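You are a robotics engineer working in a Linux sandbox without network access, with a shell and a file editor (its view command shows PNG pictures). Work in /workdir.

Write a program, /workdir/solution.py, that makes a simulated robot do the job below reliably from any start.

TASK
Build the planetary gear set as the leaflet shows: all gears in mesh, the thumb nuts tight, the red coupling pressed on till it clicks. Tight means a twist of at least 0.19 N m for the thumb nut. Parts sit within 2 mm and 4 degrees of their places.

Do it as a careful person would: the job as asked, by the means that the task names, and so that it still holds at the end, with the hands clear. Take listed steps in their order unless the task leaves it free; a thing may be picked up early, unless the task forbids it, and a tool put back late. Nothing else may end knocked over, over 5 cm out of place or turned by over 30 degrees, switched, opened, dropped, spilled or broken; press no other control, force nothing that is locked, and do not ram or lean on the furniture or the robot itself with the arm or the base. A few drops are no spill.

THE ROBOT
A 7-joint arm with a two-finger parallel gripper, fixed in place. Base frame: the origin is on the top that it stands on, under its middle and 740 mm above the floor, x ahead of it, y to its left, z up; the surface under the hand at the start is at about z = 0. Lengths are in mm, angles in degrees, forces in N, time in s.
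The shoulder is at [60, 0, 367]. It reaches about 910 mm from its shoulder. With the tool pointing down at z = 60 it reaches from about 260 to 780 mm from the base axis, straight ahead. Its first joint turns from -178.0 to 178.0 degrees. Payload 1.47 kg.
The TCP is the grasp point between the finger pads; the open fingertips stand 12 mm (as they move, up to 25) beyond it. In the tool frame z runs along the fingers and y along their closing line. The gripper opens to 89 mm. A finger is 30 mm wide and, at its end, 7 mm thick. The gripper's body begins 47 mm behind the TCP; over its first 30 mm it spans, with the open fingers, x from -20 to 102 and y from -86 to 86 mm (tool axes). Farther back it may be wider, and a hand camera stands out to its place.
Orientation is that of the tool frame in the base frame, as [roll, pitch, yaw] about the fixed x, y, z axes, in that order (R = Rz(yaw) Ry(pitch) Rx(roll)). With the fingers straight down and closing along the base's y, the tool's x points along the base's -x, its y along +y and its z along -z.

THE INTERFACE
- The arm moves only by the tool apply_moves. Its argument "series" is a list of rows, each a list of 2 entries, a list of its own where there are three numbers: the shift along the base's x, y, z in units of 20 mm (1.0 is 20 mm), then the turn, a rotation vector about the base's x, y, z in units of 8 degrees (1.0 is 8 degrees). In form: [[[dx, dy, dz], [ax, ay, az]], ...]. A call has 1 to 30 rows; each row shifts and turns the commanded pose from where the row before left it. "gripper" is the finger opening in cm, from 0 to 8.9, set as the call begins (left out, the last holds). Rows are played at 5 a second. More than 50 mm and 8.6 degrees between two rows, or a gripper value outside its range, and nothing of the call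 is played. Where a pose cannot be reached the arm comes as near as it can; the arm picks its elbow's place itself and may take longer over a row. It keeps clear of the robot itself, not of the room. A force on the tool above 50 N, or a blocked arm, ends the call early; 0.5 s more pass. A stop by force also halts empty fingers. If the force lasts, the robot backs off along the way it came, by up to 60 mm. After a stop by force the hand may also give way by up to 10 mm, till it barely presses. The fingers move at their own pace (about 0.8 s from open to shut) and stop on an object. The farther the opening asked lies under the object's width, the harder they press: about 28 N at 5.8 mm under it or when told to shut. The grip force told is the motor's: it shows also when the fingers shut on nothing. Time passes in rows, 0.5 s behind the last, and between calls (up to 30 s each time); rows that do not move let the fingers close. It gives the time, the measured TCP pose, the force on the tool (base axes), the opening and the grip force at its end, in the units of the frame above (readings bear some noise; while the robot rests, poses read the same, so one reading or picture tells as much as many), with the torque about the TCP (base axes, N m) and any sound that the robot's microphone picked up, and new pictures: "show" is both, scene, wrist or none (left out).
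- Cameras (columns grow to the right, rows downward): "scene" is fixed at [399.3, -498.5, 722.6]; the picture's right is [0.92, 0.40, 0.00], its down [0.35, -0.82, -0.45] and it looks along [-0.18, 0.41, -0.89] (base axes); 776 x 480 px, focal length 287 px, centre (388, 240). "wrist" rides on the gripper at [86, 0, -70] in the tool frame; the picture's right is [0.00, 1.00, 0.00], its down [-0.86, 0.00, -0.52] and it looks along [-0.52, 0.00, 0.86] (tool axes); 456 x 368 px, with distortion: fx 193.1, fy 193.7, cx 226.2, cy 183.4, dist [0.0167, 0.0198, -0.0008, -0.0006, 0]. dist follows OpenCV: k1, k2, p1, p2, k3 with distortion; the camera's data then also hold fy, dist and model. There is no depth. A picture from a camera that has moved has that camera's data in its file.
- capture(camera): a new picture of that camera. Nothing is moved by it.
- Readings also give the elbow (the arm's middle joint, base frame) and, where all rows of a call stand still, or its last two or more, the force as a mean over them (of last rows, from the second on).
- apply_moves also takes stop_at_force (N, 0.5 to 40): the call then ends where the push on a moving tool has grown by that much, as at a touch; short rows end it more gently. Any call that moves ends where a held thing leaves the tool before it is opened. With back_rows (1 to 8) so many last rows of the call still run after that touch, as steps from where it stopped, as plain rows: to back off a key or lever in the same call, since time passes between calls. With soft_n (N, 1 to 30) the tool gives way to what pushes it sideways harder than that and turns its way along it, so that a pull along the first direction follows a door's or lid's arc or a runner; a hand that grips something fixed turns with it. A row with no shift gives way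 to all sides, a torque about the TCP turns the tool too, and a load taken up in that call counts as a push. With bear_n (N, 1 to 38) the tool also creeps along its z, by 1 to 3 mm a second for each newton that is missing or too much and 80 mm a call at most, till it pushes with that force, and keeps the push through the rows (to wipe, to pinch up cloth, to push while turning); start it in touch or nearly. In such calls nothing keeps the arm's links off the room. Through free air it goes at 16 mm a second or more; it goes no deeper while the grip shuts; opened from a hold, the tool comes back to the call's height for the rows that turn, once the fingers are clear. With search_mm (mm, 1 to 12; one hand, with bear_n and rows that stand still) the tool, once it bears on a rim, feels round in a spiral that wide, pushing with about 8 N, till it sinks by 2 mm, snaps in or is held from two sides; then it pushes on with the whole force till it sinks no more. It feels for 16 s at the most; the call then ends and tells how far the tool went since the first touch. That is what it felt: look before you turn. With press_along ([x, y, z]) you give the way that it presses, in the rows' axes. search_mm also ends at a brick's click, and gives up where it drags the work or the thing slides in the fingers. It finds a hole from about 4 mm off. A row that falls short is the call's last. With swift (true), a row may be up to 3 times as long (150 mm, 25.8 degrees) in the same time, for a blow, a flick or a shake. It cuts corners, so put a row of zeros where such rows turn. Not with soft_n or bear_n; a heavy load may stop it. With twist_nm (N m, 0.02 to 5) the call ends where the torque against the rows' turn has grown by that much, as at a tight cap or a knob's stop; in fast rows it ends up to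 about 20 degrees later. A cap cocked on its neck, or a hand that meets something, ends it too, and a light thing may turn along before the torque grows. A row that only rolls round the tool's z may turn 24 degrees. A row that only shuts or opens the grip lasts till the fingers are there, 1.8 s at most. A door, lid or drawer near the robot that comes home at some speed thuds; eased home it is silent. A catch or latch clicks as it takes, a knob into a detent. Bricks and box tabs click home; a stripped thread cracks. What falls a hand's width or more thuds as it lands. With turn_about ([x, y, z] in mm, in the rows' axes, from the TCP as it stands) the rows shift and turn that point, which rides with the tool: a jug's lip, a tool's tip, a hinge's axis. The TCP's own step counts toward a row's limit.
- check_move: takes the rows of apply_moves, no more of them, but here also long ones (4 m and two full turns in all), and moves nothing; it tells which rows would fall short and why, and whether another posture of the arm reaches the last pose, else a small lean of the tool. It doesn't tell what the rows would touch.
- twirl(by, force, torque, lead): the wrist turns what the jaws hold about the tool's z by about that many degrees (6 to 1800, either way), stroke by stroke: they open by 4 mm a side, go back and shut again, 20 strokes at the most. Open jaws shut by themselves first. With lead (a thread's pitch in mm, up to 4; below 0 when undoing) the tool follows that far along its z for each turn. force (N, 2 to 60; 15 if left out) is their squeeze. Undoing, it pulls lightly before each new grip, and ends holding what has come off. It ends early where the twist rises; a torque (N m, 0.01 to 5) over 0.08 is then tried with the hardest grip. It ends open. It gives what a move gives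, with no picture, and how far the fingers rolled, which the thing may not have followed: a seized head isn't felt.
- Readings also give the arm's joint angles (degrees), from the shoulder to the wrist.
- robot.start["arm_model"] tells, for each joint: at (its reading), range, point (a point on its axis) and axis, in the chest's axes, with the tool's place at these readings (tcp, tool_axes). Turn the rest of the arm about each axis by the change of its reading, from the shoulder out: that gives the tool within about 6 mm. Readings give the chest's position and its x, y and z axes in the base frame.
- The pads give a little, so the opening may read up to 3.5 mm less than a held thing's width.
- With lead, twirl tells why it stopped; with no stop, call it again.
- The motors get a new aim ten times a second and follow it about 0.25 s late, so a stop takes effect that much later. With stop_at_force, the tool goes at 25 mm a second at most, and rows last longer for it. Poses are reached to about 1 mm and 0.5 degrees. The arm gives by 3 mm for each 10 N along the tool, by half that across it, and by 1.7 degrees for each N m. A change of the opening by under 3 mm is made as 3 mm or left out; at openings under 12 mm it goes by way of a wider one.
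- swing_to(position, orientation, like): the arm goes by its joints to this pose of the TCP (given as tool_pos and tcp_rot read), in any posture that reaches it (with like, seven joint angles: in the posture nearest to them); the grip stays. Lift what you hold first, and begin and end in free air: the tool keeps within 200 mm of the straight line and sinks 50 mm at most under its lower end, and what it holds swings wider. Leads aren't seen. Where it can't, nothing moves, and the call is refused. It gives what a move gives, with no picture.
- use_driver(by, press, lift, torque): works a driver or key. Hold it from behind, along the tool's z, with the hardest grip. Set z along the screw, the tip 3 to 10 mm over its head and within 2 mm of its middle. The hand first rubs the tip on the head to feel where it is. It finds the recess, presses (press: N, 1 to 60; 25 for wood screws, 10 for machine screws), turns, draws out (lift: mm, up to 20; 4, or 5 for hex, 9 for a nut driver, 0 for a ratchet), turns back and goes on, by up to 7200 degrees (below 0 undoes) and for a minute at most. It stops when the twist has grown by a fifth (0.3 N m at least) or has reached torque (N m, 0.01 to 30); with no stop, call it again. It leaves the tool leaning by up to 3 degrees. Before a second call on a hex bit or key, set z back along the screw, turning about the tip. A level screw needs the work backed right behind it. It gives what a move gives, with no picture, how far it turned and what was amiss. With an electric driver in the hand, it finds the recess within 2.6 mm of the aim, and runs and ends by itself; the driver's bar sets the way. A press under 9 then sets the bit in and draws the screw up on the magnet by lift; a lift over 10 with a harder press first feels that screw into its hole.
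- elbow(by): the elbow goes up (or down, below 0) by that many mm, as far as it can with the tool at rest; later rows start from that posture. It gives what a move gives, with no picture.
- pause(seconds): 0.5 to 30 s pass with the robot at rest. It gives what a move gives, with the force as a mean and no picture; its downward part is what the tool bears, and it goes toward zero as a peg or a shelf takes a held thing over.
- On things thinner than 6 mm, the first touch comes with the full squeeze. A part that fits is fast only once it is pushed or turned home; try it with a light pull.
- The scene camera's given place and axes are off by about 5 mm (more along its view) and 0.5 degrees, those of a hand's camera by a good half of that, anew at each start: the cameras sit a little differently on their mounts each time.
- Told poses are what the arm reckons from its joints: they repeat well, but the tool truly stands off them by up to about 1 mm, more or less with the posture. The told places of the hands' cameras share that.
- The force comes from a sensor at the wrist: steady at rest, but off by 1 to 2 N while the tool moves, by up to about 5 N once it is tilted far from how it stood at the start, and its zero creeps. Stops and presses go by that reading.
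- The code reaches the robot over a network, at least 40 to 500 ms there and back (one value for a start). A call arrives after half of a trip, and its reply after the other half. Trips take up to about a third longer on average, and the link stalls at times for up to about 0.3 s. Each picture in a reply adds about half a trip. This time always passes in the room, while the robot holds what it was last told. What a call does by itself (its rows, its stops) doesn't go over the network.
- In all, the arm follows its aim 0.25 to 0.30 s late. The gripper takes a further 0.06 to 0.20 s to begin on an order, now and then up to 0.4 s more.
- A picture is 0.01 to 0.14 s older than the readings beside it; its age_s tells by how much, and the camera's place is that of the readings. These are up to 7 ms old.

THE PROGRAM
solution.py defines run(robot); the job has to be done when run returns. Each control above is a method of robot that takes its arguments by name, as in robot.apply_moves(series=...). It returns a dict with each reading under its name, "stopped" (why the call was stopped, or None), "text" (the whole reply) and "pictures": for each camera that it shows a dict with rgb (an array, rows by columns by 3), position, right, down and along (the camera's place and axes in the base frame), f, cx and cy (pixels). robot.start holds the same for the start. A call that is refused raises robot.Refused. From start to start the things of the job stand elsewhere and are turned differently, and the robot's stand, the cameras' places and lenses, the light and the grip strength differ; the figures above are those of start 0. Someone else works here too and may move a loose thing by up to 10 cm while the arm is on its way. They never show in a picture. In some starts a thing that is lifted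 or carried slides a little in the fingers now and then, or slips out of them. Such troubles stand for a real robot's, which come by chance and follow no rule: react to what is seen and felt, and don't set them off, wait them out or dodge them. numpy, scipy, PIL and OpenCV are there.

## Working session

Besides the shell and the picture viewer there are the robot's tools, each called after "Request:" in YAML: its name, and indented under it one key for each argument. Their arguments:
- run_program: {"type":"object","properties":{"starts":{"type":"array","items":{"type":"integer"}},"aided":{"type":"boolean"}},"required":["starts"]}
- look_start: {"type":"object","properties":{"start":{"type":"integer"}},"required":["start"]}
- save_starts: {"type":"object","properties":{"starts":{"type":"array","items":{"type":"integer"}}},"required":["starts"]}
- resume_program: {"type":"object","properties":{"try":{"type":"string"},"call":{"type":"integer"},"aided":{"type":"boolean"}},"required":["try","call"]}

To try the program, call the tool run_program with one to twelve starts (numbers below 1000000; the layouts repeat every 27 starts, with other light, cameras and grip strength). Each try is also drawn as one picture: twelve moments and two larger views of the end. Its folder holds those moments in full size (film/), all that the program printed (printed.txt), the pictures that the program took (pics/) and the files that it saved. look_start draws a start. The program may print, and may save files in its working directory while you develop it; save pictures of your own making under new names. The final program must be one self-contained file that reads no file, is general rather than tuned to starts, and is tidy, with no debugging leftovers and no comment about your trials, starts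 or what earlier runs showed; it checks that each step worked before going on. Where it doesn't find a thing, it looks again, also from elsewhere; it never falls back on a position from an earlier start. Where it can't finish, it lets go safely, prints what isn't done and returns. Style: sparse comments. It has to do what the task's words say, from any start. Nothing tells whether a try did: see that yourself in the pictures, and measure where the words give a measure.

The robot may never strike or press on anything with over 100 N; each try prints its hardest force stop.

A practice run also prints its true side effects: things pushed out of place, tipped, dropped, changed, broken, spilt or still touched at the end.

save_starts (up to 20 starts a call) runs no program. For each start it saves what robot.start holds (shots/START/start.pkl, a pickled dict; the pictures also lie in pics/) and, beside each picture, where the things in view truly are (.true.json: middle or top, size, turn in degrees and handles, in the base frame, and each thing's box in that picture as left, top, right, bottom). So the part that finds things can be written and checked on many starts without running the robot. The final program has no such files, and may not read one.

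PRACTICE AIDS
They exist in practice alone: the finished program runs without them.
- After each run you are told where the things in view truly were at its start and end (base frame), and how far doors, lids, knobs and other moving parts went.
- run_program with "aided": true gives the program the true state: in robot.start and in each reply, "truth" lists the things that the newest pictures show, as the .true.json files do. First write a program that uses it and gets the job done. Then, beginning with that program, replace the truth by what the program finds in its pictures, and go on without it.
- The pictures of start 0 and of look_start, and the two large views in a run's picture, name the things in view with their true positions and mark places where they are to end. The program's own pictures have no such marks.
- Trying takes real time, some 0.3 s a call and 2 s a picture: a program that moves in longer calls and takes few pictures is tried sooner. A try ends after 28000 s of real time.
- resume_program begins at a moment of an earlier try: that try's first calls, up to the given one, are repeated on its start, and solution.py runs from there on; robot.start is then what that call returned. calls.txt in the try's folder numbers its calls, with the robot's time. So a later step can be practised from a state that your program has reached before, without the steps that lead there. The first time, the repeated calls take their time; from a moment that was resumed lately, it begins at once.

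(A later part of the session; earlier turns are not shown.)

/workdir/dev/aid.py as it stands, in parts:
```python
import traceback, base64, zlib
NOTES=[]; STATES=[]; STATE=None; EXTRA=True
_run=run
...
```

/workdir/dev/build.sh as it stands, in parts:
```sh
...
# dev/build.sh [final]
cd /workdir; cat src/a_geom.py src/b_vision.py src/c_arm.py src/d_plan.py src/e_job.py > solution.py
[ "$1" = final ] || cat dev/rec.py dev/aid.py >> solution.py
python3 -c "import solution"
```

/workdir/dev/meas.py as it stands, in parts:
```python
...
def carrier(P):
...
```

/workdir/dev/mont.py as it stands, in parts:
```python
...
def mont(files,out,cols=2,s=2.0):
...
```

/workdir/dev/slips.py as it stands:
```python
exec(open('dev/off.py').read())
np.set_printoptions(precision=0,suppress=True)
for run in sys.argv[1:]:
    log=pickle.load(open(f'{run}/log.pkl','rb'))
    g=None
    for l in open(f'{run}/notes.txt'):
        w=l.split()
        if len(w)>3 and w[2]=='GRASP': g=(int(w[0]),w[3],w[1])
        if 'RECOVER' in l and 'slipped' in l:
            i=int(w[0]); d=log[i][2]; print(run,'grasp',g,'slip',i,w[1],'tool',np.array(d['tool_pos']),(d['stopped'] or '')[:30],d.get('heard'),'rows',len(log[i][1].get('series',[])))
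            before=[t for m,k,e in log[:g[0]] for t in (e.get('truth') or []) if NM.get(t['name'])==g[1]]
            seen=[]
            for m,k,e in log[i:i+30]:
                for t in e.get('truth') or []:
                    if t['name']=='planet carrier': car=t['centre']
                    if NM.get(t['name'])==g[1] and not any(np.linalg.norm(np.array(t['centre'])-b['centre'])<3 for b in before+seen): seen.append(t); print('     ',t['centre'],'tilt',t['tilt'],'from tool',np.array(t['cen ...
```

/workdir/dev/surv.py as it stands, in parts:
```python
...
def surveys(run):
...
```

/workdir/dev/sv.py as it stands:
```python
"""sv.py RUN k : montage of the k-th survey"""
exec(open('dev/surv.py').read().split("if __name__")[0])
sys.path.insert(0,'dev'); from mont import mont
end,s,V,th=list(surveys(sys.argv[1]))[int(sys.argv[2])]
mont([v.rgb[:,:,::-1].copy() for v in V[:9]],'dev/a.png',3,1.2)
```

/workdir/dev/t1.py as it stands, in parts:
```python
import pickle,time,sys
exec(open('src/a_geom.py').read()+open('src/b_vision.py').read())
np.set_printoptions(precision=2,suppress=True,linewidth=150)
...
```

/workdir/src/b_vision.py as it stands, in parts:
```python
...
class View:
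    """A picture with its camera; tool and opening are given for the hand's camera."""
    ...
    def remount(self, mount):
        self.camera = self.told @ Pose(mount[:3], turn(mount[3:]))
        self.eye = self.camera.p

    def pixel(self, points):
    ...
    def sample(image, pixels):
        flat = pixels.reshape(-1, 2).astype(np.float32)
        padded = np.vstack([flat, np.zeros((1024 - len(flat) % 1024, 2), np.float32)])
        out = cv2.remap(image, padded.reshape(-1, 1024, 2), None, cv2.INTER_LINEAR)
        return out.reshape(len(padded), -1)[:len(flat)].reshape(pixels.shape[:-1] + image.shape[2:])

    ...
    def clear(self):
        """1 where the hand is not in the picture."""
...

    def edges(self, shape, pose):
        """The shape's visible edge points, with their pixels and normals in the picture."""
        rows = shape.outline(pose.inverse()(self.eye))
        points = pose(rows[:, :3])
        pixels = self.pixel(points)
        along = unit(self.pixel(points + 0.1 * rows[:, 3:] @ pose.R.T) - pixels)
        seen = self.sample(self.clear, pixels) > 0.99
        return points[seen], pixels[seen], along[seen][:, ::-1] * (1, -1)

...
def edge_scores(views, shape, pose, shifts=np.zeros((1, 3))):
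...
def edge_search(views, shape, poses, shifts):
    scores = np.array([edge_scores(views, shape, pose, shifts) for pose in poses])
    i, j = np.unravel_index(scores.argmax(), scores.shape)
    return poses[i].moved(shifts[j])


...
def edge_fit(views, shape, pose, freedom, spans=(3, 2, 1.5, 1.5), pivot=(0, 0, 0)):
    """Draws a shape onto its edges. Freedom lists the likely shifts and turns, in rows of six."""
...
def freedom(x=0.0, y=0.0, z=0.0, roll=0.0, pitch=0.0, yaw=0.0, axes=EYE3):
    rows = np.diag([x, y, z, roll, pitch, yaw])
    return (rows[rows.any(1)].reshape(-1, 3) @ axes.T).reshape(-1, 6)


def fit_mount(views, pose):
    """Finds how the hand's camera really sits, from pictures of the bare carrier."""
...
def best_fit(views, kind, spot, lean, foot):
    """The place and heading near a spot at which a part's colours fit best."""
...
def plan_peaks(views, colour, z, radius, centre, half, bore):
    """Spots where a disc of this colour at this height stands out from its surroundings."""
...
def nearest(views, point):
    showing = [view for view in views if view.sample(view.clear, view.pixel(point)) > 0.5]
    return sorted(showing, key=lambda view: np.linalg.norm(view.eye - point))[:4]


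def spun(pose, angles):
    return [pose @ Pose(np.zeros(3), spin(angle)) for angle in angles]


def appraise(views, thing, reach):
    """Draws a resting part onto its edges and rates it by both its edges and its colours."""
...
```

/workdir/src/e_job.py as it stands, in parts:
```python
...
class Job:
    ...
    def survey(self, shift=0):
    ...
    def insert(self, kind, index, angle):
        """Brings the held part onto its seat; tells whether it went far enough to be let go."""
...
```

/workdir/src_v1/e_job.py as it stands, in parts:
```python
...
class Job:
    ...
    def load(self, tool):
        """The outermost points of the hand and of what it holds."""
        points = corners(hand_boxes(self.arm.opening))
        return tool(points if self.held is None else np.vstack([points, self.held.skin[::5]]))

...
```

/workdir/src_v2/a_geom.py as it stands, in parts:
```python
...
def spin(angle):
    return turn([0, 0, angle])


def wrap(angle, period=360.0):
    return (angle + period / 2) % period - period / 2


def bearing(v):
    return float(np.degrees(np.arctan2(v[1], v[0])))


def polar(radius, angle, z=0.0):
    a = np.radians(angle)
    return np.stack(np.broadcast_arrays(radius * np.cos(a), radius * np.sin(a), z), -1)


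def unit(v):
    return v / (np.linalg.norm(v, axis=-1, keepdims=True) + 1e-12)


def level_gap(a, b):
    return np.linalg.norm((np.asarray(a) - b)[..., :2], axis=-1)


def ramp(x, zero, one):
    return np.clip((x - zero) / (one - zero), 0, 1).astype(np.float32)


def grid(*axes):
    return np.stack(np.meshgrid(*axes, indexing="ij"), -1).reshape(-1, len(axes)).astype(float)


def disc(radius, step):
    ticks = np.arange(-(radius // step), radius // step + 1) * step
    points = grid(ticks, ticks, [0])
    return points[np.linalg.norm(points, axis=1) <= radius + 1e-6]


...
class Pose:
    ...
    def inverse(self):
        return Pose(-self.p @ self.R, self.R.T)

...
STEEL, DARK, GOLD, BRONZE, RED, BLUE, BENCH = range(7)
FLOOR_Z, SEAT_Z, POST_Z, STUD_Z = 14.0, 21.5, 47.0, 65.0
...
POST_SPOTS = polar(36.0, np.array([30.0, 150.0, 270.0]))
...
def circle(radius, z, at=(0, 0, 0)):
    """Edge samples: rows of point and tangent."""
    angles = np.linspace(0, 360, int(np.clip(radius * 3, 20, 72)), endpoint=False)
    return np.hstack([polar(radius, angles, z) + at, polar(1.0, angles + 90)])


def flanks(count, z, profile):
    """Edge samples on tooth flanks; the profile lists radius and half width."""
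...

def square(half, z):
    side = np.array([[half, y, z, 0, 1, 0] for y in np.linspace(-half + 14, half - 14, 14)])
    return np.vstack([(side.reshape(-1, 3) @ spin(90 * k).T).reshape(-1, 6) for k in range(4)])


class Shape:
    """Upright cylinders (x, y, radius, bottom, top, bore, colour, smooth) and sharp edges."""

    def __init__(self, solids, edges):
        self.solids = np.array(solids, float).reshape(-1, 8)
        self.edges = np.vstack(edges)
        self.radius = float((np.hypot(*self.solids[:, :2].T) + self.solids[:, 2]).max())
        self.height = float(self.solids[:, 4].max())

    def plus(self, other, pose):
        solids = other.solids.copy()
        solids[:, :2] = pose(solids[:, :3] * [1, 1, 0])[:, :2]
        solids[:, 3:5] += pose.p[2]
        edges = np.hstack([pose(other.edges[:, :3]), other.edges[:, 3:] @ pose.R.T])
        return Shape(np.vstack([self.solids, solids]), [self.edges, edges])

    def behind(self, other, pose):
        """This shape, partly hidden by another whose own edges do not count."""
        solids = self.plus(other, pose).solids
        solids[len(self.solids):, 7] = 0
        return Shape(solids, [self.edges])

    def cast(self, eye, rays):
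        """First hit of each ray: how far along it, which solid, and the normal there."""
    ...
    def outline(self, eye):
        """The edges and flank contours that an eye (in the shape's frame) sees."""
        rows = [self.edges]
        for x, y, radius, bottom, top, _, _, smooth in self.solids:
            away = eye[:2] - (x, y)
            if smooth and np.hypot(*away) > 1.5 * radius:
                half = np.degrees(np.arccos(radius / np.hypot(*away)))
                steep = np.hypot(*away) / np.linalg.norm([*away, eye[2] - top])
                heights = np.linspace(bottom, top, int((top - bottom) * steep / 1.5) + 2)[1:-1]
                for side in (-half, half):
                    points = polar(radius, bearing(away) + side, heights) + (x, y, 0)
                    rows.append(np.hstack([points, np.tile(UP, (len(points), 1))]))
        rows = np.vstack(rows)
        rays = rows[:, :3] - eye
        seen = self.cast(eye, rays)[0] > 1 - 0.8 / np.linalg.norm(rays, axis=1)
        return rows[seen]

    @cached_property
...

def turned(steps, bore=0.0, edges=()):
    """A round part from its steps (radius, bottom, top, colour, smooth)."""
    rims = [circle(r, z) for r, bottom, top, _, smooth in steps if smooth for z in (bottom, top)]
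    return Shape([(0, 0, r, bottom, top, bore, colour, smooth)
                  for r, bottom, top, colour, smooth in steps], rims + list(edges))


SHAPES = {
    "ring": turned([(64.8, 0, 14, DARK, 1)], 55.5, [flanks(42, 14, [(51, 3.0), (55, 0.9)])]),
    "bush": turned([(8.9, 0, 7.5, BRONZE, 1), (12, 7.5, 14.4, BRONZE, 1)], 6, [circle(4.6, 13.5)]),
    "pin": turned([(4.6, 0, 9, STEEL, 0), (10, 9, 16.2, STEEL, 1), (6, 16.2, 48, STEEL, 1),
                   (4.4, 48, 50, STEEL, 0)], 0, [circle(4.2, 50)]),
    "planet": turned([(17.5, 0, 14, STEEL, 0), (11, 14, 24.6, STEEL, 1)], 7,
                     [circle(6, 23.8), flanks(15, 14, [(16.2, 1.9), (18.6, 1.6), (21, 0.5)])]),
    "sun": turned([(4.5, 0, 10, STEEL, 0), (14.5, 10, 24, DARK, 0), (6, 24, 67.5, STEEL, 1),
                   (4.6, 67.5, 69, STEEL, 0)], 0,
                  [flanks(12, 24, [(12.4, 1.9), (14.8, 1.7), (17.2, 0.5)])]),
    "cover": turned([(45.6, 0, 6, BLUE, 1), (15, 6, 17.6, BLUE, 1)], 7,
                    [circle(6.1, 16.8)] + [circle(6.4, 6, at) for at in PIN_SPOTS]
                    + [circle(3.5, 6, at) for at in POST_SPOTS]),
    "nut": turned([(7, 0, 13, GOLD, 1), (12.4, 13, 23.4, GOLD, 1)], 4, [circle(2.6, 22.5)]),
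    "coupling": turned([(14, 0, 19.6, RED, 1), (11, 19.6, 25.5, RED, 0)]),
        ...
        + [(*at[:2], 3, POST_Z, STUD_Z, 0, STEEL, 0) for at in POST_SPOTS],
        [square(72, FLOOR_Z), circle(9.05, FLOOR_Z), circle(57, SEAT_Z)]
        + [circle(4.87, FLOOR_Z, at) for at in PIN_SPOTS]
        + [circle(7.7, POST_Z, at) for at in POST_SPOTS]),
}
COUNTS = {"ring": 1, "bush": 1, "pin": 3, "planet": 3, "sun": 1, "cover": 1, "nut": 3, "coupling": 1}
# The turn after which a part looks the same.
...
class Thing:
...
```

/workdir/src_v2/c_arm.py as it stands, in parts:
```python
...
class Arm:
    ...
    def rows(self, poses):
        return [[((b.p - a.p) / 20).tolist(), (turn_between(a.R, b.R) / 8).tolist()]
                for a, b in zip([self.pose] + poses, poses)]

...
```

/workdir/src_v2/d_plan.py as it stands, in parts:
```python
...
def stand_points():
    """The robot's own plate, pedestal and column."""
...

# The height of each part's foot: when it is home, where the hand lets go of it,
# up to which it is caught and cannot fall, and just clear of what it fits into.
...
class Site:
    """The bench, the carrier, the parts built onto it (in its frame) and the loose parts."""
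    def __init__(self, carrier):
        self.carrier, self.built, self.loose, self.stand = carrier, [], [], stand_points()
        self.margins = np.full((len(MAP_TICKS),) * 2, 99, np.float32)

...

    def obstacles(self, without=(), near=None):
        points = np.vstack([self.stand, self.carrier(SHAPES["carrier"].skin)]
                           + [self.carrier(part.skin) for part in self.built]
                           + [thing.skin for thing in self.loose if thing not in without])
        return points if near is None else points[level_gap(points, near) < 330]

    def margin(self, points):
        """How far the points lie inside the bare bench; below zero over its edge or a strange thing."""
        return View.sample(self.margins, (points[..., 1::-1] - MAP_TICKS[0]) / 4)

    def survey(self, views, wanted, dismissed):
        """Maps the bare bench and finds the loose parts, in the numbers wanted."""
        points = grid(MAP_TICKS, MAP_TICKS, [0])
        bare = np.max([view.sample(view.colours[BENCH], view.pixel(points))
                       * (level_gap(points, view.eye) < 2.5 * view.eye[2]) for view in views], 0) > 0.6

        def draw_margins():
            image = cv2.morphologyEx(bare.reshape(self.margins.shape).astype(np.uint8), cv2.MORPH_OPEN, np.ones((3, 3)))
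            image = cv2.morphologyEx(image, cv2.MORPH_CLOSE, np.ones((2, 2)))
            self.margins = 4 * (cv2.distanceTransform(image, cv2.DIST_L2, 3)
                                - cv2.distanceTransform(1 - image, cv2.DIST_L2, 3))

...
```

```bash
cd /workdir; cp -r src src_v3
python3 - <<'EOF'
import re
def sub(f,a,b,n=1):
    s=open(f).read(); assert s.count(a)>=1,(f,a); assert n!=1 or s.count(a)==1,(f,a,s.count(a)); open(f,'w').write(s.replace(a,b))
sub('dev/aid.py','EXTRA=True','EXTRA=False')
G='src/a_geom.py'
sub(G,'''    """Upright cylinders (x, y, radius, bottom, top, bore, colour, smooth) and sharp edges."""

    def __init__(self, solids, edges):
        self.solids = np.array(solids, float).reshape(-1, 8)
        self.edges = np.vstack(edges)
''','''    """Upright cylinders (x, y, radius, bottom, top, bore, colour, smooth), sharp edges,
    edges that show only from below, and other shapes that stand in front."""

    def __init__(self, solids, edges, under=(), screens=()):
        self.solids = np.array(solids, float).reshape(-1, 8)
        self.edges, self.under, self.screens = np.vstack(edges), under, screens
''')
sub(G,'''        solids = self.plus(other, pose).solids
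        solids[len(self.solids):, 7] = 0
        return Shape(solids, [self.edges])
''','''        return Shape(self.solids, [self.edges], self.under, [*self.screens, (other, pose)])
''')
sub(G,'''        rows = [self.edges]
        for x, y''','''        rows = [self.edges] + [edges for edges in self.under if eye[2] < edges[0, 2]]
        for x, y''')
sub(G,'''        seen = self.cast(eye, rays)[0] > 1 - 0.8 / np.linalg.norm(rays, axis=1)
        return rows[seen]
''','''        depths = [self.cast(eye, rays)[0]]
        depths += [other.cast(pose.inverse()(eye), rays @ pose.R)[0] for other, pose in self.screens]
        return rows[np.min(depths, 0) > 1 - 0.8 / np.linalg.norm(rays, axis=1)]
''')
sub(G,'''def turned(steps, bore=0.0, edges=()):''','''def turned(steps, bore=0.0, edges=(), under=()):''')
sub(G,'''rims + list(edges))

''','''rims + list(edges), under)


PLANET_TOOTH = [(16.2, 1.9), (18.6, 1.6), (21, 0.5)]
SUN_TOOTH = [(12.4, 1.9), (14.8, 1.7), (17.2, 0.5)]''')
sub(G,'''BRONZE, 1)], 6, [circle(4.6, 13.5)]),''','''BRONZE, 1)], 6, [circle(4.6, 13.5)], [circle(4.6, 0)]),''')
sub(G,'''[circle(6, 23.8), flanks(15, 14, [(16.2, 1.9), (18.6, 1.6), (21, 0.5)])]),''','''[circle(6, 23.8), flanks(15, 14, PLANET_TOOTH)], [circle(6, 0), flanks(15, 0, PLANET_TOOTH)]),''')
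sub(G,'''0,
                  [flanks(12, 24, [(12.4, 1.9), (14.8, 1.7), (17.2, 0.5)])]),''','''0, [flanks(12, 24, SUN_TOOTH)], [flanks(12, 10, SUN_TOOTH)]),''')
sub(G,'''GOLD, 1)], 4, [circle(2.6, 22.5)]),''','''GOLD, 1)], 4, [circle(2.6, 22.5)], [circle(2.8, 0)]),''')

V='src/b_vision.py'
sub(V,'''    def edges(self, shape, pose):''','''    def hide(self, points):
        """Leaves a convex thing out of the picture."""
        local = self.camera.inverse()(points)
        points = points[np.hypot(*local[:, :2].T) < 1.8 * local[:, 2]]
        if len(points):
            colours = self.colours
            cv2.fillConvexPoly(self.clear, cv2.convexHull(self.pixel(points).round().astype(np.int32)), 0)
            colours *= self.clear

    def edges(self, shape, pose):''')
C='src/c_arm.py'
sub(C,'''# The height of each part's foot''','''def leaflet_points():
    """The leaflet's stand, with its foot along x and its face leaning back along y."""
    points = grid(np.arange(-210, 211, 7.0), np.arange(0, 197, 7.0), np.arange(0, 267, 7.0))
    x, y, z = points.T
    return points[(y > 0.51 * z - 4) & (y < 197 - 0.22 * z) & ((y < 0.51 * z + 3) | (abs(x) == 210))]


# The height of each part's foot''') if False else None
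EOF
grep -n "work place" src/*.py; sed -n 175,200p src/a_geom.py
```

```text
src/d_plan.py:3:# ---------------------------------------------------------------- the work place
        normal[on_cap] = -np.sign(dz[on_cap, None]) * UP
        normal[inside[which, each]] = 0
        return depth, which, normal

    def outline(self, eye):
        """The edges and flank contours that an eye (in the shape's frame) sees."""
        rows = [self.edges] + [edges for edges in self.under if eye[2] < edges[0, 2]]
        for x, y, radius, bottom, top, _, _, smooth in self.solids:
            away = eye[:2] - (x, y)
            if smooth and np.hypot(*away) > 1.5 * radius:
                half = np.degrees(np.arccos(radius / np.hypot(*away)))
                steep = np.hypot(*away) / np.linalg.norm([*away, eye[2] - top])
                heights = np.linspace(bottom, top, int((top - bottom) * steep / 1.5) + 2)[1:-1]
                for side in (-half, half):
                    points = polar(radius, bearing(away) + side, heights) + (x, y, 0)
                    rows.append(np.hstack([points, np.tile(UP, (len(points), 1))]))
        rows = np.vstack(rows)
        rays = rows[:, :3] - eye
        depths = [self.cast(eye, rays)[0]]
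        depths += [other.cast(pose.inverse()(eye), rays @ pose.R)[0] for other, pose in self.screens]
        return rows[np.min(depths, 0) > 1 - 0.8 / np.linalg.norm(rays, axis=1)]

    @cached_property
    def skin(self):
        """Points spread over the surface."""
        points = [self.edges[:, :3]]
```

```bash
cd /workdir; python3 - <<'EOF'
def sub(f,a,b):
    s=open(f).read(); assert s.count(a)==1,(f,a,s.count(a)); open(f,'w').write(s.replace(a,b))
D='src/d_plan.py'
sub(D,'''# The height of each part's foot''','''def leaflet_points():
    """The leaflet's stand, with its foot along x and its face leaning back along y."""
    points = grid(np.arange(-210, 211, 7.0), np.arange(0, 197, 7.0), np.arange(0, 267, 7.0))
    x, y, z = points.T
    return points[(y > 0.51 * z - 4) & (y < 197 - 0.22 * z) & ((y < 0.51 * z + 3) | (abs(x) == 210))]


# The height of each part's foot''')
sub(D,'''    def survey(self, views, wanted, dismissed):''','''    def footprint(self, inside, *outsides):
        """Where on the map some points fall best on a strange thing and others on the bench, and how well."""
        def best(centres, yaws):
            share = lambda zone, yaw: ramp(self.margin(centres[:, None] + zone @ spin(yaw).T), -6, 6).mean(1)
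            scores = np.array([(1 - share(inside, yaw)) * np.prod([share(zone, yaw) for zone in outsides], 0)
                               for yaw in yaws])
            i, j = np.unravel_index(scores.argmax(), scores.shape)
            return centres[j], yaws[i], scores[i, j]

        centre, yaw, _ = best(unit(self.carrier.p) * 480 + disc(450, 10), np.arange(0, 360, 5.0))
        centre, yaw, score = best(centre + disc(16, 1.5), yaw + np.arange(-5, 5.1, 0.5))
        return Pose(centre, spin(yaw)), score

    def survey(self, views, wanted, dismissed):''')
EOF
cat > dev/leaf1.py <<'EOF'
exec(open('dev/surv.py').read().split("if __name__")[0])
sys.path.insert(0,'dev'); from mont import mont
def allsurveys(args):
  for a in args:
    run,_,ks=a.partition(':')
    if run.startswith('009'):
        th,pics,out=pickle.load(open(f'runs/{run}/survey.pkl','rb'))
        V=[View(p,None,Pose(np.array(pos),Rotation.from_euler('xyz',r,degrees=True).as_matrix()),88.8) for n,p,pos,r,q in out]
        c=[t for t in th if t['name']=='planet carrier'][0]
        _,mount,pose=fit_mount(V[7:],Pose(np.array([*c['centre'][:2],0.]),spin(c['yaw'])))
        for v in V: v.remount(mount)
        yield run,Site(pose),V[:7],th; continue
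    for k,(end,s,V,th) in enumerate(surveys(run)):
        if str(k) in (ks or '0').split(','): yield run,Site(Pose(*s['carrier'])),V,th
if __name__=='__main__':
  ims=[]
  for run,site,V,th in allsurveys(sys.argv[1:]):
    site.survey(V,{},[]); t0=time.time()
    along=np.linspace(-200,200,11)
    pose,sc=site.footprint(grid(along,[6,30],[0]),grid(along,[-6],[0]),grid([-216,216],[10,30,50],[0]))
    L=[t for t in th if t['name']=='leaflet']
    print(run,f'{sc:.2f} {time.time()-t0:.1f}s',(pose([0,96.5,0])-L[0]['centre'])[:2] if L else None,wrap(pose.yaw-L[0]['yaw']) if L else None)
    az=bearing(site.carrier.p); pts=grid(np.arange(50,950,2.),np.arange(-450,450,2.),[0])@spin(az).T
    im=cv2.cvtColor(np.uint8(np.clip(site.margin(pts).reshape(450,450)*12+128,0,255)),cv2.COLOR_GRAY2BGR)
    for p in pose(grid(np.linspace(-210,210,40),[0],[0]))@spin(az): cv2.circle(im,(int((p[1]+450)/2),int((p[0]-50)/2)),1,(0,0,255),-1)
    ims.append(im)
  mont(ims,'dev/a.png',4,0.85)
EOF
python3 dev/leaf1.py 009_start0 009_start2 014_start8 014_start11 014_start18 015_start{10,14,20,22,23,24,4}
```

```text
009_start0 0.51 0.4s [0.64 9.72] -2.0
009_start2 0.61 0.4s [1.39 1.48] -0.5
014_start8 0.60 0.4s [1.97 0.82] -0.5
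014_start11 0.57 0.4s [4.28 8.08] -0.5
014_start18 0.59 0.4s [-0.55  8.68] 0.0
015_start10 0.60 0.4s [0.93 2.81] 0.5
015_start14 0.51 0.4s [-371.8   412.59] -147.5
015_start20 0.50 0.4s [-80.56 307.35] 173.0
015_start22 0.54 0.3s [-204.56  158.31] 5.5
015_start23 0.71 0.4s [-0.39  1.42] -0.5
015_start24 0.57 0.4s [3.78 3.55] -0.5
015_start4 0.61 0.3s [ 2.09 -1.9 ] -1.0
```

View /workdir/dev/a.png

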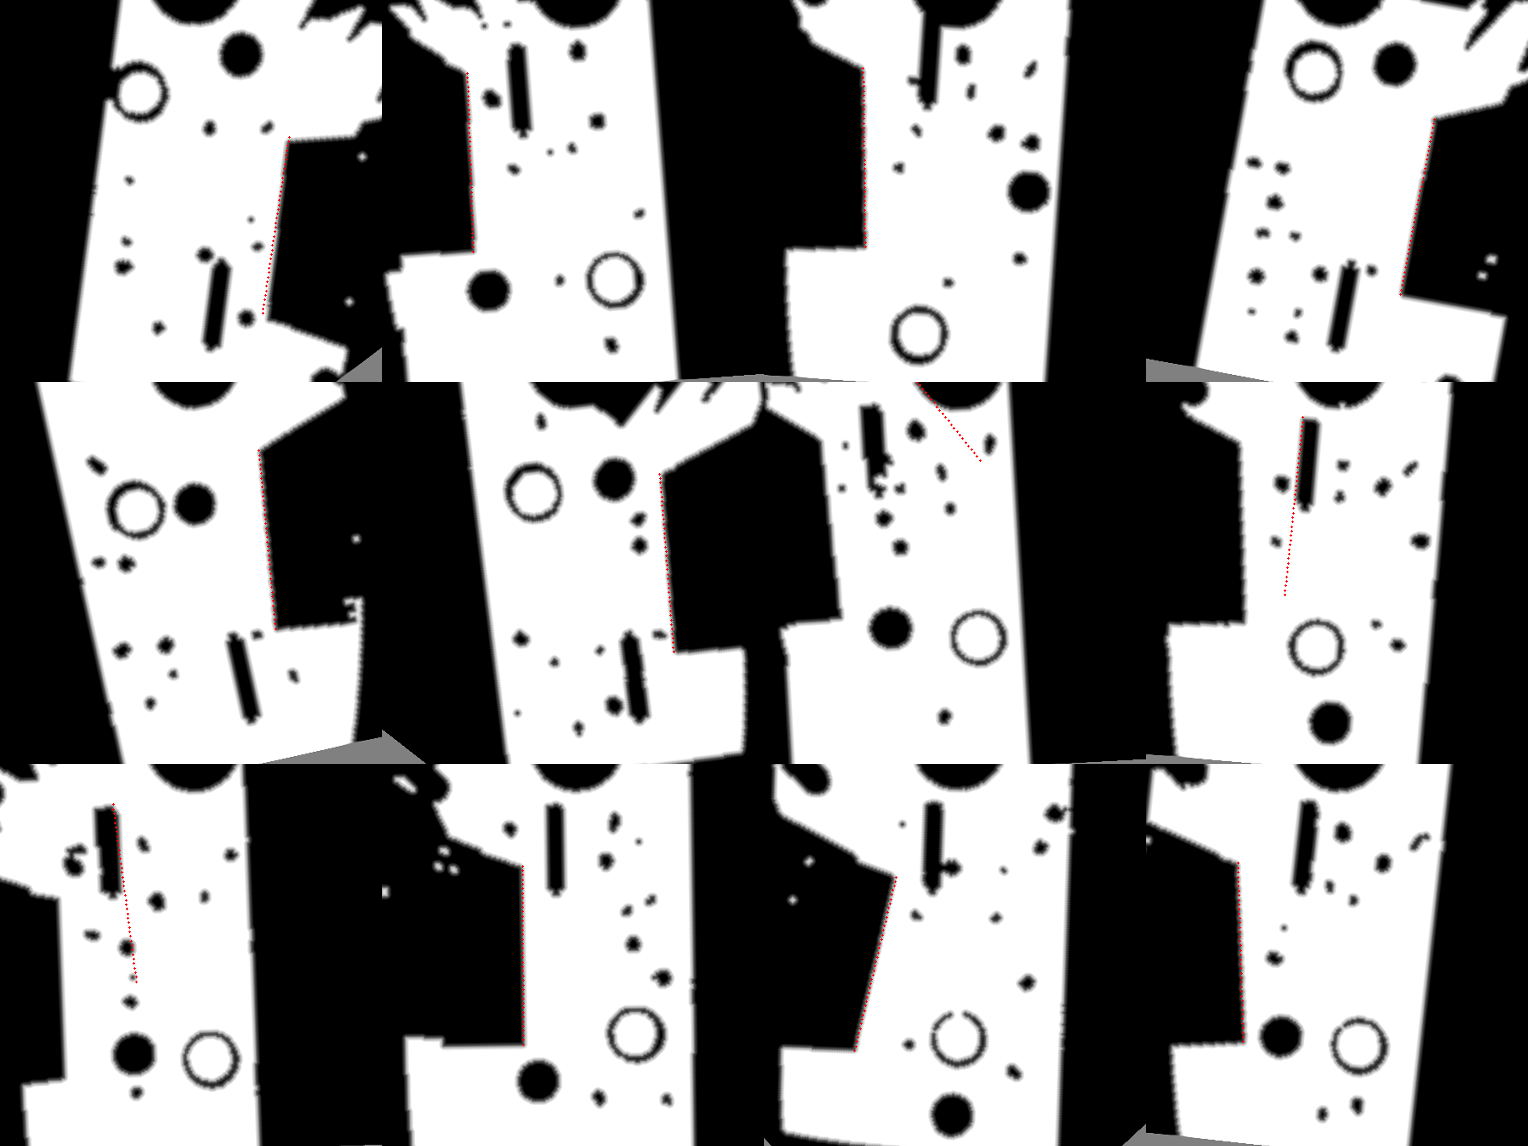

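```bash
cd /workdir; cat > dev/leaf2.py <<'EOF'
exec(open('dev/leaf1.py').read().split("if __name__=='__main__':\n  ims")[0])
def rect(a,b,z):
    return np.array([[x,s*b,z,1,0,0] for x in np.linspace(-a+3,a-3,30) for s in(-1,1)]+[[s*a,y,z,0,1,0] for y in np.linspace(-b+3,b-3,10) for s in(-1,1)],float)
ims=[]
for run,site,V,th in allsurveys(sys.argv[1:]):
    site.survey(V,{},[])
    along=np.linspace(-200,200,11)
    pose,sc=site.footprint(grid(along,[6,50,120],[0]),grid(along,[-6,-14],[0]),grid([-245,-222,222,245],[8],[0]))
    L=[t for t in th if t['name']=='leaflet']
    along=np.linspace(-96,96,9)
    rp,rs=site.footprint(grid(along,[-12,0,12],[0]),grid(along,[-26,26],[0]),grid([-114,114],[-12,0,12],[0]))
    best=max((edge_scores(V,Shape([(0,0,1,0,1,0,0,0)],[rect(a,b,z)]),p)[0],a,b,z,k,p) for k,(a,b,z) in enumerate(product((98,100,102,104,106),(16,17,18,19,20),(14,15,16))) for p in [edge_fit(V,Shape([(0,0,1,0,1,0,0,0)],[rect(a,b,z)]),rp,freedom(3,3,yaw=2),(4,2))])
    print(run,f'{sc:.2f}',(pose([0,96.5,0])-L[0]['centre'])[:2],wrap(pose.yaw-L[0]['yaw']),'rack',f'{rs:.2f}',np.array(best[:4]),rp.inverse()(best[-1].p)[:2],round(wrap(best[-1].yaw-rp.yaw),1))
EOF
python3 dev/leaf2.py 009_start0 009_start2 014_start8 014_start11 014_start18 015_start{10,14,20,22,23,24,4,5}
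```

```text
009_start0 1.00 [6.26 9.6 ] -2.842170943040401e-14 rack 0.96 [ 0.6 98.  19.  14. ] [ 3.99 -5.97] 0.3
009_start2 1.00 [-3.92  0.42] 0.5 rack 0.92 [ 0.61 98.   20.   16.  ] [-1.85 -0.14] 0.2
014_start8 1.00 [ 0.97 -0.18] -0.5 rack 0.43 [  0.18 102.    17.    14.  ] [2.78 0.7 ] -0.3
014_start11 1.00 [4.28 8.08] -0.5 rack 0.93 [ 0.75 98.   20.   14.  ] [ 1.64 -2.8 ] -1.5
014_start18 0.85 [-21.56   8.93] -3.0 rack 0.94 [ 0.48 98.   16.   14.  ] [ 3.09 -4.23] 0.4
015_start10 1.00 [-0.94  3.88] 0.0 rack 0.90 [ 0.74 98.   20.   14.  ] [-1.37 -2.07] -0.5
015_start14 1.00 [-3.87 -0.79] 0.5 rack 0.62 [ 0.6 98.  20.  15. ] [-3.79  4.58] -2.7
015_start20 1.00 [-2.82 -2.02] 0.5 rack 0.96 [ 0.67 98.   20.   14.  ] [ 3.06 -0.09] 0.9
015_start22 1.00 [1.69 0.86] 0.0 rack 0.66 [ 0.6 98.  20.  16. ] [-0.02  2.22] -0.1
015_start23 1.00 [-5.55 -0.09] 0.0 rack 0.98 [ 0.67 98.   20.   16.  ] [-0.8  -2.36] -0.6
015_start24 1.00 [-0.26  3.35] 0.0 rack 0.91 [ 0.71 98.   20.   16.  ] [1.77 3.84] -0.0
015_start4 1.00 [ 5.92 -1.78] -0.5 rack 0.92 [ 0.61 98.   20.   14.  ] [ 1.81 -2.97] -0.6
015_start5 1.00 [-1.37  7.99] 0.0 rack 0.92 [ 0.73 98.   20.   14.  ] [ 0.38 -3.88] 1.9
```

```bash
cd /workdir; python3 - <<'EOF'
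def sub(f,a,b):
    s=open(f).read(); assert s.count(a)==1,(f,a,s.count(a)); open(f,'w').write(s.replace(a,b))
sub('src/d_plan.py',"image = cv2.morphologyEx(image, cv2.MORPH_CLOSE, np.ones((2, 2)))","image = cv2.medianBlur(image, 3)")
sub('dev/leaf2.py',"product((98,100,102,104,106),(16,17,18,19,20),(14,15,16))","product((94,96,97,98,100),(19,20,21),(14,15,16))")
sub('dev/leaf2.py',"rp,rs=site.footprint(grid(along,[-12,0,12],[0]),grid(along,[-26,26],[0]),grid([-114,114],[-12,0,12],[0]))","rp,rs=site.footprint(grid(along,[-12,0,12],[0]),grid(along,[-28],[0]),grid(along,[28],[0]),grid([-110,110],[-30,0,30],[0]))")
sub('dev/leaf2.py',"along=np.linspace(-96,96,9)","along=np.linspace(-90,90,9)")
sub('dev/leaf2.py',"(pose([0,96.5,0])-L[0]['centre'])[:2]","pose.inverse()(L[0]['centre'])[:2]-(0,96.5)")
EOF
python3 dev/leaf2.py 009_start0 009_start2 014_start8 014_start11 014_start18 015_start{10,14,20,22,23,24,4,5}
```

```text
009_start0 1.00 [ 1.92 -5.24] -2.842170943040401e-14 rack 0.86 [ 0.76 94.   20.   14.  ] [2.42 3.55] 3.0
009_start2 1.00 [-6.35 -2.75] 0.5 rack 0.91 [ 0.66 94.   20.   15.  ] [3.1  3.55] 1.7
014_start8 1.00 [-5.38 -4.27] -0.5 rack 0.67 [ 0.53 96.   20.   16.  ] [-1.32  4.25] 0.5
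014_start11 1.00 [ 0.25 -3.58] -0.5 rack 0.96 [ 0.76 97.   20.   14.  ] [2.27 1.2 ] -2.4
014_start18 1.00 [ 7.39 -4.64] -0.5 rack 0.95 [ 0.76 94.   20.   14.  ] [-0.78 -3.91] 2.4
015_start10 1.00 [ 3.75 -3.22] 0.0 rack 0.95 [ 0.74 94.   20.   14.  ] [-0.73 -3.15] 0.4
015_start14 1.00 [-4.09 -3.55] 0.5 rack 0.62 [ 0.4 94.  21.  14. ] [6.   4.12] -3.2
015_start20 1.00 [-3.37 -4.67] 0.5 rack 0.94 [ 0.75 94.   20.   14.  ] [2.71 4.43] 2.4
015_start22 1.00 [-2.31 -3.64] 0.0 rack 0.57 [ 0.69 94.   21.   14.  ] [3.67 6.23] -2.7
015_start23 1.00 [-8.55 -4.59] 0.0 rack 0.97 [ 0.75 94.   20.   14.  ] [-2.13 -0.22] -2.6
015_start24 1.00 [-2.95 -3.74] 0.0 rack 0.82 [ 0.77 94.   20.   14.  ] [0.34 1.95] 1.5
015_start4 1.00 [ 1.05 -6.  ] -0.5 rack 0.85 [ 0.66 94.   20.   14.  ] [4.8  3.23] 2.4
015_start5 1.00 [ 5.8 -4.1] 0.0 rack 0.94 [ 0.74 96.   20.   14.  ] [0.86 0.65] 2.9
```

```bash
cd /workdir; cat > dev/ed.py <<'EOF'
def sub(f,a,b):
    f={'G':'src/a_geom.py','V':'src/b_vision.py','C':'src/c_arm.py','D':'src/d_plan.py','J':'src/e_job.py'}.get(f,f)
    s=open(f).read(); assert s.count(a)==1,(f,a,s.count(a)); open(f,'w').write(s.replace(a,b))
def between(f,a,b,new):
    """replace from the start of a up to (not including) b"""
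    f={'G':'src/a_geom.py','V':'src/b_vision.py','C':'src/c_arm.py','D':'src/d_plan.py','J':'src/e_job.py'}.get(f,f)
    s=open(f).read(); assert s.count(a)==1,(f,a,s.count(a)); i=s.index(a); j=s.index(b,i+1) if b else len(s); open(f,'w').write(s[:i]+new+s[j:])
EOF
python3 - <<'EOF'
exec(open('dev/ed.py').read())
between('G','def square(half, z):','class Shape','''def rectangle(x, y, z, corner):
    """Edge samples on a rectangle, from its half sizes."""
    sides = [np.array([[a, along, z, 0, 1, 0] for along in np.linspace(corner - b, b - corner, b // 5)])
             for a, b in ((x, y), (y, x)) * 2]
    return np.vstack([(side.reshape(-1, 3) @ spin(90 * k).T).reshape(-1, 6) for k, side in enumerate(sides)])


''')
sub('G','[square(72, FLOOR_Z),','[rectangle(72, 72, FLOOR_Z, 14),')
sub('G','''        + [circle(7.7, POST_Z, at) for at in POST_SPOTS]),
''','''        + [circle(7.7, POST_Z, at) for at in POST_SPOTS]),
    "rack": Shape([(x, 0, 19.5, 0, 14, 0, STEEL, 0) for x in range(-75, 76, 15)], [rectangle(95, 20, 14, 1)]),
''')
sub('D','''        self.carrier, self.built, self.loose, self.stand = carrier, [], [], stand_points()
''','''        self.carrier, self.built, self.loose, self.racks = carrier, [], [], []
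        self.stand, self.leaflet, self.bumps = stand_points(), np.zeros((0, 3)), []
''')
between('D','    def obstacles(self','    def margin','''    def things(self):
        """All that is known to be on the bench, in the base frame."""
        built = [Thing(part.kind, self.carrier @ part.pose) for part in self.built]
        return [Thing("carrier", self.carrier)] + built + self.racks + self.loose

    def obstacles(self, without=(), near=None):
        points = np.vstack([self.stand, self.leaflet] + self.bumps
                           + [thing.skin for thing in self.things() if thing not in without])
        return points if near is None else points[level_gap(points, near) < 330]

''')
sub('D','''    def survey(self, views, wanted, dismissed):''','''    def find_furniture(self, views):
        """Places the leaflet, whose drawings must not be taken for parts, and the rack."""
        row = lambda half, *ys: grid(np.linspace(-half, half, 10), ys, [0])
        pose, score = self.footprint(row(200, 6, 50, 120), row(200, -6, -14), grid([-245, -222, 222, 245], [8], [0]))
        if score > 0.6:
            self.leaflet = pose(leaflet_points() - (0, 5, 0))
            for view in views:
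                view.hide(self.leaflet[self.leaflet[:, 2] > 15])
        pose, _ = self.footprint(row(90, -12, 0, 12), row(90, -28), row(90, 28), grid([-110, 110], [-30, 0, 30], [0]))
        shape = SHAPES["rack"]
        pose = edge_search(views, shape, spun(pose, range(-6, 7)), disc(12, 1.5))
        pose = edge_fit(views, shape, pose, freedom(2, 2, yaw=1))
        if edge_scores(views, shape, pose)[0] > 0.4:
            self.racks = [Thing("rack", pose)]

    def survey(self, views, wanted, dismissed):''')
sub('D','''        draw_margins()
        self.loose = []
''','''        draw_margins()
        self.find_furniture(views)
        self.loose = []
''')
EOF
cat > dev/leaf3.py <<'EOF'
exec(open('dev/leaf1.py').read().split("if __name__=='__main__':\n  ims")[0])
for run,site,V,th in allsurveys(sys.argv[1:]):
    t0=time.time(); site.survey(V,{},[]); print(run,len(site.leaflet),[(r.pose.p,round(edge_scores(V,r.shape,r.pose)[0],2)) for r in site.racks],round(time.time()-t0,1))
EOF
python3 dev/leaf3.py 009_start0 009_start2 014_start8 014_start11 014_start18 015_start{10,14,20,22,23,24,4,5}; python3 dev/surv.py 015_start10:0,3,4 015_start20:0,2,3 015_start14:1,2 015_start22:0,1 015_start23:1
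```

```text
009_start0 3457 [(array([ 639.56, -426.04,    0.  ]), np.float64(0.72))] 1.4
009_start2 3457 [(array([ 247.25, -148.93,    0.  ]), np.float64(0.63))] 1.3
014_start8 3457 [(array([213.59, -49.78,   0.  ]), np.float64(0.6))] 1.5
014_start11 3457 [(array([752.15, 150.39,   0.  ]), np.float64(0.73))] 1.5
014_start18 3457 [(array([751.73, -48.95,   0.  ]), np.float64(0.73))] 1.4
015_start10 3457 [(array([496.6, 566.7,   0. ]), np.float64(0.71))] 1.4
015_start14 3457 [(array([ 197.73, -200.34,    0.  ]), np.float64(0.6))] 1.4
015_start20 3457 [(array([245.02, -50.81,   0.  ]), np.float64(0.68))] 1.4
015_start22 3457 [(array([ 251.68, -200.53,    0.  ]), np.float64(0.63))] 1.4
015_start23 3457 [(array([246.26, -49.36,   0.  ]), np.float64(0.7))] 1.5
015_start24 3457 [(array([ 143.49, -213.66,    0.  ]), np.float64(0.72))] 1.4
015_start4 3457 [(array([251.5 , -50.84,   0.  ]), np.float64(0.62))] 1.5
015_start5 3457 [(array([753.19, 150.59,   0.  ]), np.float64(0.71))] 1.5
015_start10 26 8 14 / 14 23s sun 1.13 [501. 457.] lean 104 ok
015_start10 317 10 6 / 6 9s sun 1.18 [502. 457.] lean 104 ok
015_start10 345 10 6 / 6 9s sun 1.19 [501. 456.] lean 104 ok
015_start20 26 8 14 / 14 22s pin 1.12 [503. 164.] lean 0 ok; pin 0.66 [ 605. -172.] lean 97 FALSE
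015_start20 164 10 10 / 11 20s pin 0.73 [ 605. -171.] lean 97 FALSE
015_start20 207 10 10 / 11 25s planet 1.13 [ 302. -103.] lean 0 ok; pin 0.69 [350. -44.] lean 0 FALSE
015_start14 138 10 10 / 10 17s pin 0.66 [ 183. -327.] lean 0 FALSE
015_start14 163 10 10 / 10 15s pin 0.63 [ 564. -310.] lean 97 FALSE
015_start22 26 8 14 / 14 21s pin 0.87 [ 242. -273.] lean 97 ok
015_start22 157 8 10 / 10 17s pin 0.94 [ 243. -273.] lean 97 ok
015_start23 79 8 13 / 14 18s 
```

```bash
cd /workdir; grep -n "survey" runs/015_start20/notes.txt | head -2 | cut -c1-700; python3 - <<'EOF'
import json
for s in (20,):
    for cam in ('scene','wrist'):
        for t in json.load(open(f'/workdir/shots/{s}/pics/000_{cam}.true.json'))['things']:
            if 'pin' in t['name'] or 'sun' in t['name']: print(cam,t['name'],t['centre'],t['tilt'])
EOF
sed -n '/def survey/,/planning/p' src/d_plan.py
```

```text
5:26 t54 survey 14 planet 1.60 [290. 124.   0.] 0; nut 1.58 [605. 138.   0.] 0; cover 1.55 [843.  52.   0.] 0; nut 1.53 [ 434. -107.    0.] 0; ring 1.49 [670.   6.   0.] 0; planet 1.47 [404. 221.   0.] 0; nut 1.47 [243. 182.   0.] 0; bush 1.46 [319.  28.   0.] 0; coupling 1.45 [649. 192.   0.] 0; planet 1.41 [ 302. -104.    0.] 0; sun 1.29 [247.  30.   0.] 0; pin 1.19 [376. -86.   0.] 0; pin 1.12 [503. 164.   0.] 0; pin 0.81 [155.  18.   0.] 0
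56:118 t250 survey 12 planet 1.60 [290. 124.   0.] 0; nut 1.59 [605. 138.   0.] 0; nut 1.58 [ 434. -106.    0.] 0; cover 1.55 [844.  52.   0.] 0; nut 1.49 [243. 182.   0.] 0; planet 1.48 [404. 222.   0.] 0; planet 1.48 [ 302. -104.    0.] 0; coupling 1.45 [649. 193.   0.] 0; sun 1.32 [247.  31.   0.] 0; pin 1.23 [376. -85.   0.] 0; pin 0.78 [156.  19.   0.] 0; pin 0.68 [ 621. -169.    0.] 0
scene planet pin [505.0, 165.0, 25.0] 0
scene planet pin [158.0, 19.0, 25.0] 0
scene planet pin [378.0, -85.0, 25.0] 0
scene sun gear [248.0, 31.0, 35.0] 0
wrist planet pin [505.0, 165.0, 25.0] 0
wrist planet pin [158.0, 19.0, 25.0] 0
wrist planet pin [378.0, -85.0, 25.0] 0
wrist sun gear [248.0, 31.0, 35.0] 0
    def survey(self, views, wanted, dismissed):
        """Maps the bare bench and finds the loose parts, in the numbers wanted."""
        points = grid(MAP_TICKS, MAP_TICKS, [0])
        bare = np.max([view.sample(view.colours[BENCH], view.pixel(points))
                       * (level_gap(points, view.eye) < 2.5 * view.eye[2]) for view in views], 0) > 0.6

        def draw_margins():
            image = cv2.morphologyEx(bare.reshape(self.margins.shape).astype(np.uint8), cv2.MORPH_OPEN, np.ones((3, 3)))
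            image = cv2.medianBlur(image, 3)
            self.margins = 4 * (cv2.distanceTransform(image, cv2.DIST_L2, 3)
                                - cv2.distanceTransform(1 - image, cv2.DIST_L2, 3))

        def bench_around(spot, radius):
            return float((self.margin(spot + polar(radius, np.arange(0, 360, 10.0))) > 0).mean())

        def plausible(spot, radius):
            aside = np.cross(unit(self.carrier.p), spot)[2]
            on_carrier = abs(self.carrier.inverse()(spot)[:2]).max() < 72
            return abs(aside) < 420 and not on_carrier and vacant(spot) and bench_around(spot, radius + 22) > 0.3

        def vacant(spot):
            return all(level_gap(other.skin, spot).min() > 7 for other in self.loose)

        def missing(kind):
            return sum(other.kind == kind for other in self.loose) < wanted[kind]

        draw_margins()
        self.find_furniture(views)
        self.loose = []
        for least in (SURE, DOUBTFUL):
            found = [thing for kind in filter(missing, wanted)
                     for thing in detect(views, kind, unit(self.carrier.p) * 500, plausible)]
            for thing in found:
                reach = level_gap(thing.skin, thing.middle).max()
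                thing.score -= thing.lying * (0.05 + max(0.8 - bench_around(thing.middle, reach + 10), 0))
                thing.score -= 0.3 * sum(other.kind == thing.kind and level_gap(other.middle, thing.middle) < 8
                                         and abs(other.pose.lean - thing.pose.lean) < 10 for other in dismissed)
            for thing in sorted(found, key=lambda thing: -thing.score):
                if thing.score > least and missing(thing.kind) and vacant(thing.middle):
                    self.loose.append(thing)
        for thing in self.loose:
            bare |= level_gap(points, thing.middle) < level_gap(thing.skin, thing.middle).max() + 8
        bare |= level_gap(points, self.carrier.p) < 108
        draw_margins()


# ---------------------------------------------------------------- planning
```

```bash
cd /workdir; cat > dev/t5.py <<'EOF'
exec(open('dev/leaf1.py').read().split("if __name__=='__main__':\n  ims")[0])
for run,site,V,th in allsurveys(['015_start20:0,1']):
    site.survey(V,{},[]); spot=np.array([158.,19,0])
    print((site.margin(spot+polar(32,np.arange(0,360,10.)))>0).mean())
    pk=plan_peaks(V,STEEL,16.2,10,unit(site.carrier.p)*500,520,0); print(len(pk),[(k,p) for k,p in enumerate(pk) if level_gap(p,spot)<25])
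    print([(v.sample(v.clear,v.pixel(spot))) for v in V])
    t=best_fit(nearest(V,spot),'pin',spot,0,0); print(t.score,t.pose.p); t=appraise(nearest(V,t.middle),t,2.5); print(t.score,t.pose.p)
    ims=[v.rgb[:,:,::-1]*v.clear[...,None].clip(.4,1) for v in V[:3]]
mont([i.astype(np.uint8) for i in ims],'dev/a.png',3,1)
EOF
python3 dev/t5.py
```

```text
1.0
135 [(46, array([158.19,  17.56,   0.  ]))]
[array(1., dtype=float32), array(1., dtype=float32), array(1., dtype=float32), array(0., dtype=float32), array(0., dtype=float32), array(0., dtype=float32), array(0., dtype=float32), array(1., dtype=float32)]
0.42345740741252985 [156.  19.   0.]
0.8050277194981512 [155.24  18.26   0.  ]
1.0
123 [(31, array([158.27,  19.53,   0.  ]))]
[array(1., dtype=float32), array(1., dtype=float32), array(1., dtype=float32), array(0., dtype=float32), array(0., dtype=float32), array(0., dtype=float32), array(0., dtype=float32), array(1., dtype=float32), array(1., dtype=float32), array(1., dtype=float32)]
0.3832999869715342 [156.  21.   0.]
0.783464738786338 [155.99  18.76   0.  ]
```

```bash
cd /workdir; python3 - <<'EOF'
exec(open('dev/ed.py').read())
sub('D','''            return all(level_gap(other.skin, spot).min() > 7 for other in self.loose)
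''','''            return (all(level_gap(other.skin, spot).min() > 7 for other in self.loose)
                    and (level_gap(self.leaflet, spot) > 14).all())
''')
EOF
cat >> dev/t5.py <<'EOF'
site.survey(V,{k:n for k,n in COUNTS.items() if k not in('ring','bush')},[])
print([(t.kind,round(t.score,2),t.pose.p[:2].round()) for t in site.loose if t.kind=='pin'])
for p in pk[:50]:
    if abs(np.cross(unit(site.carrier.p),p)[2])<420 and all(level_gap(t.skin,p).min()>7 for t in site.loose+[Thing('carrier',site.carrier)]): print(p[:2].round(),round((site.margin(p+polar(32,np.arange(0,360,10.)))>0).mean(),2),round(level_gap(site.leaflet,p).min()),round(level_gap(site.racks[0].skin,p).min()),end=' | ')
EOF
python3 dev/t5.py | tail -2
```

```text
[('pin', 1.23, array([376., -85.])), ('pin', 0.78, array([156.,  19.])), ('pin', 0.64, array([  42., -154.]))]
[ 227. -211.] 0.58 4 141 | [ 611. -166.] 0.69 2 288 | [ 515. -178.] 0.5 3 206 | [ 482. -181.] 0.53 4 181 | [ 455. -184.] 0.5 4 163 | [ 410. -190.] 0.53 3 139 | [ 380. -193.] 0.56 3 130 | [ 431. -187.] 0.53 3 149 | [ 335. -199.] 0.53 4 129 | [ 584. -169.] 0.56 2 264 | [ 308. -202.] 0.53 5 132 | [ 353. -196.] 0.5 3 127 | [ 263. -205.] 0.56 1 135 | [ 635. -226.] 0.5 3 334 | [ 647. -313.] 0.5 5 392 | [941. 272.] 0.31 537 673 | [428. 104.] 1.0 287 161 | [422. -16.] 1.0 168 84 | [542. -22.] 1.0 149 202 | [  38. -292.] 0.47 178 249 | [167. -58.] 0.75 157 0 | [548.  98.] 1.0 267 245 | [167. -40.] 0.53 175 1 | [  26. -277.] 0.64 188 242 | [914. 434.] 0.0 663 739 | [350. -46.] 0.78 147 10 | [-22. 401.] 0.0 653 464 | [ 641. -265.] 0.53 5 359 | [ -22. -166.] 0.56 234 197 | [ 77. 374.] 0.0 598 411 | [  20. -154.] 0.81 196 155 | [74. 83.] 0.58 322 137 | [668. 431.] 0.0 595 567 | [764. 437.] 0.0 615 632 | [707. 434.] 0.0 602 592 | 
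```

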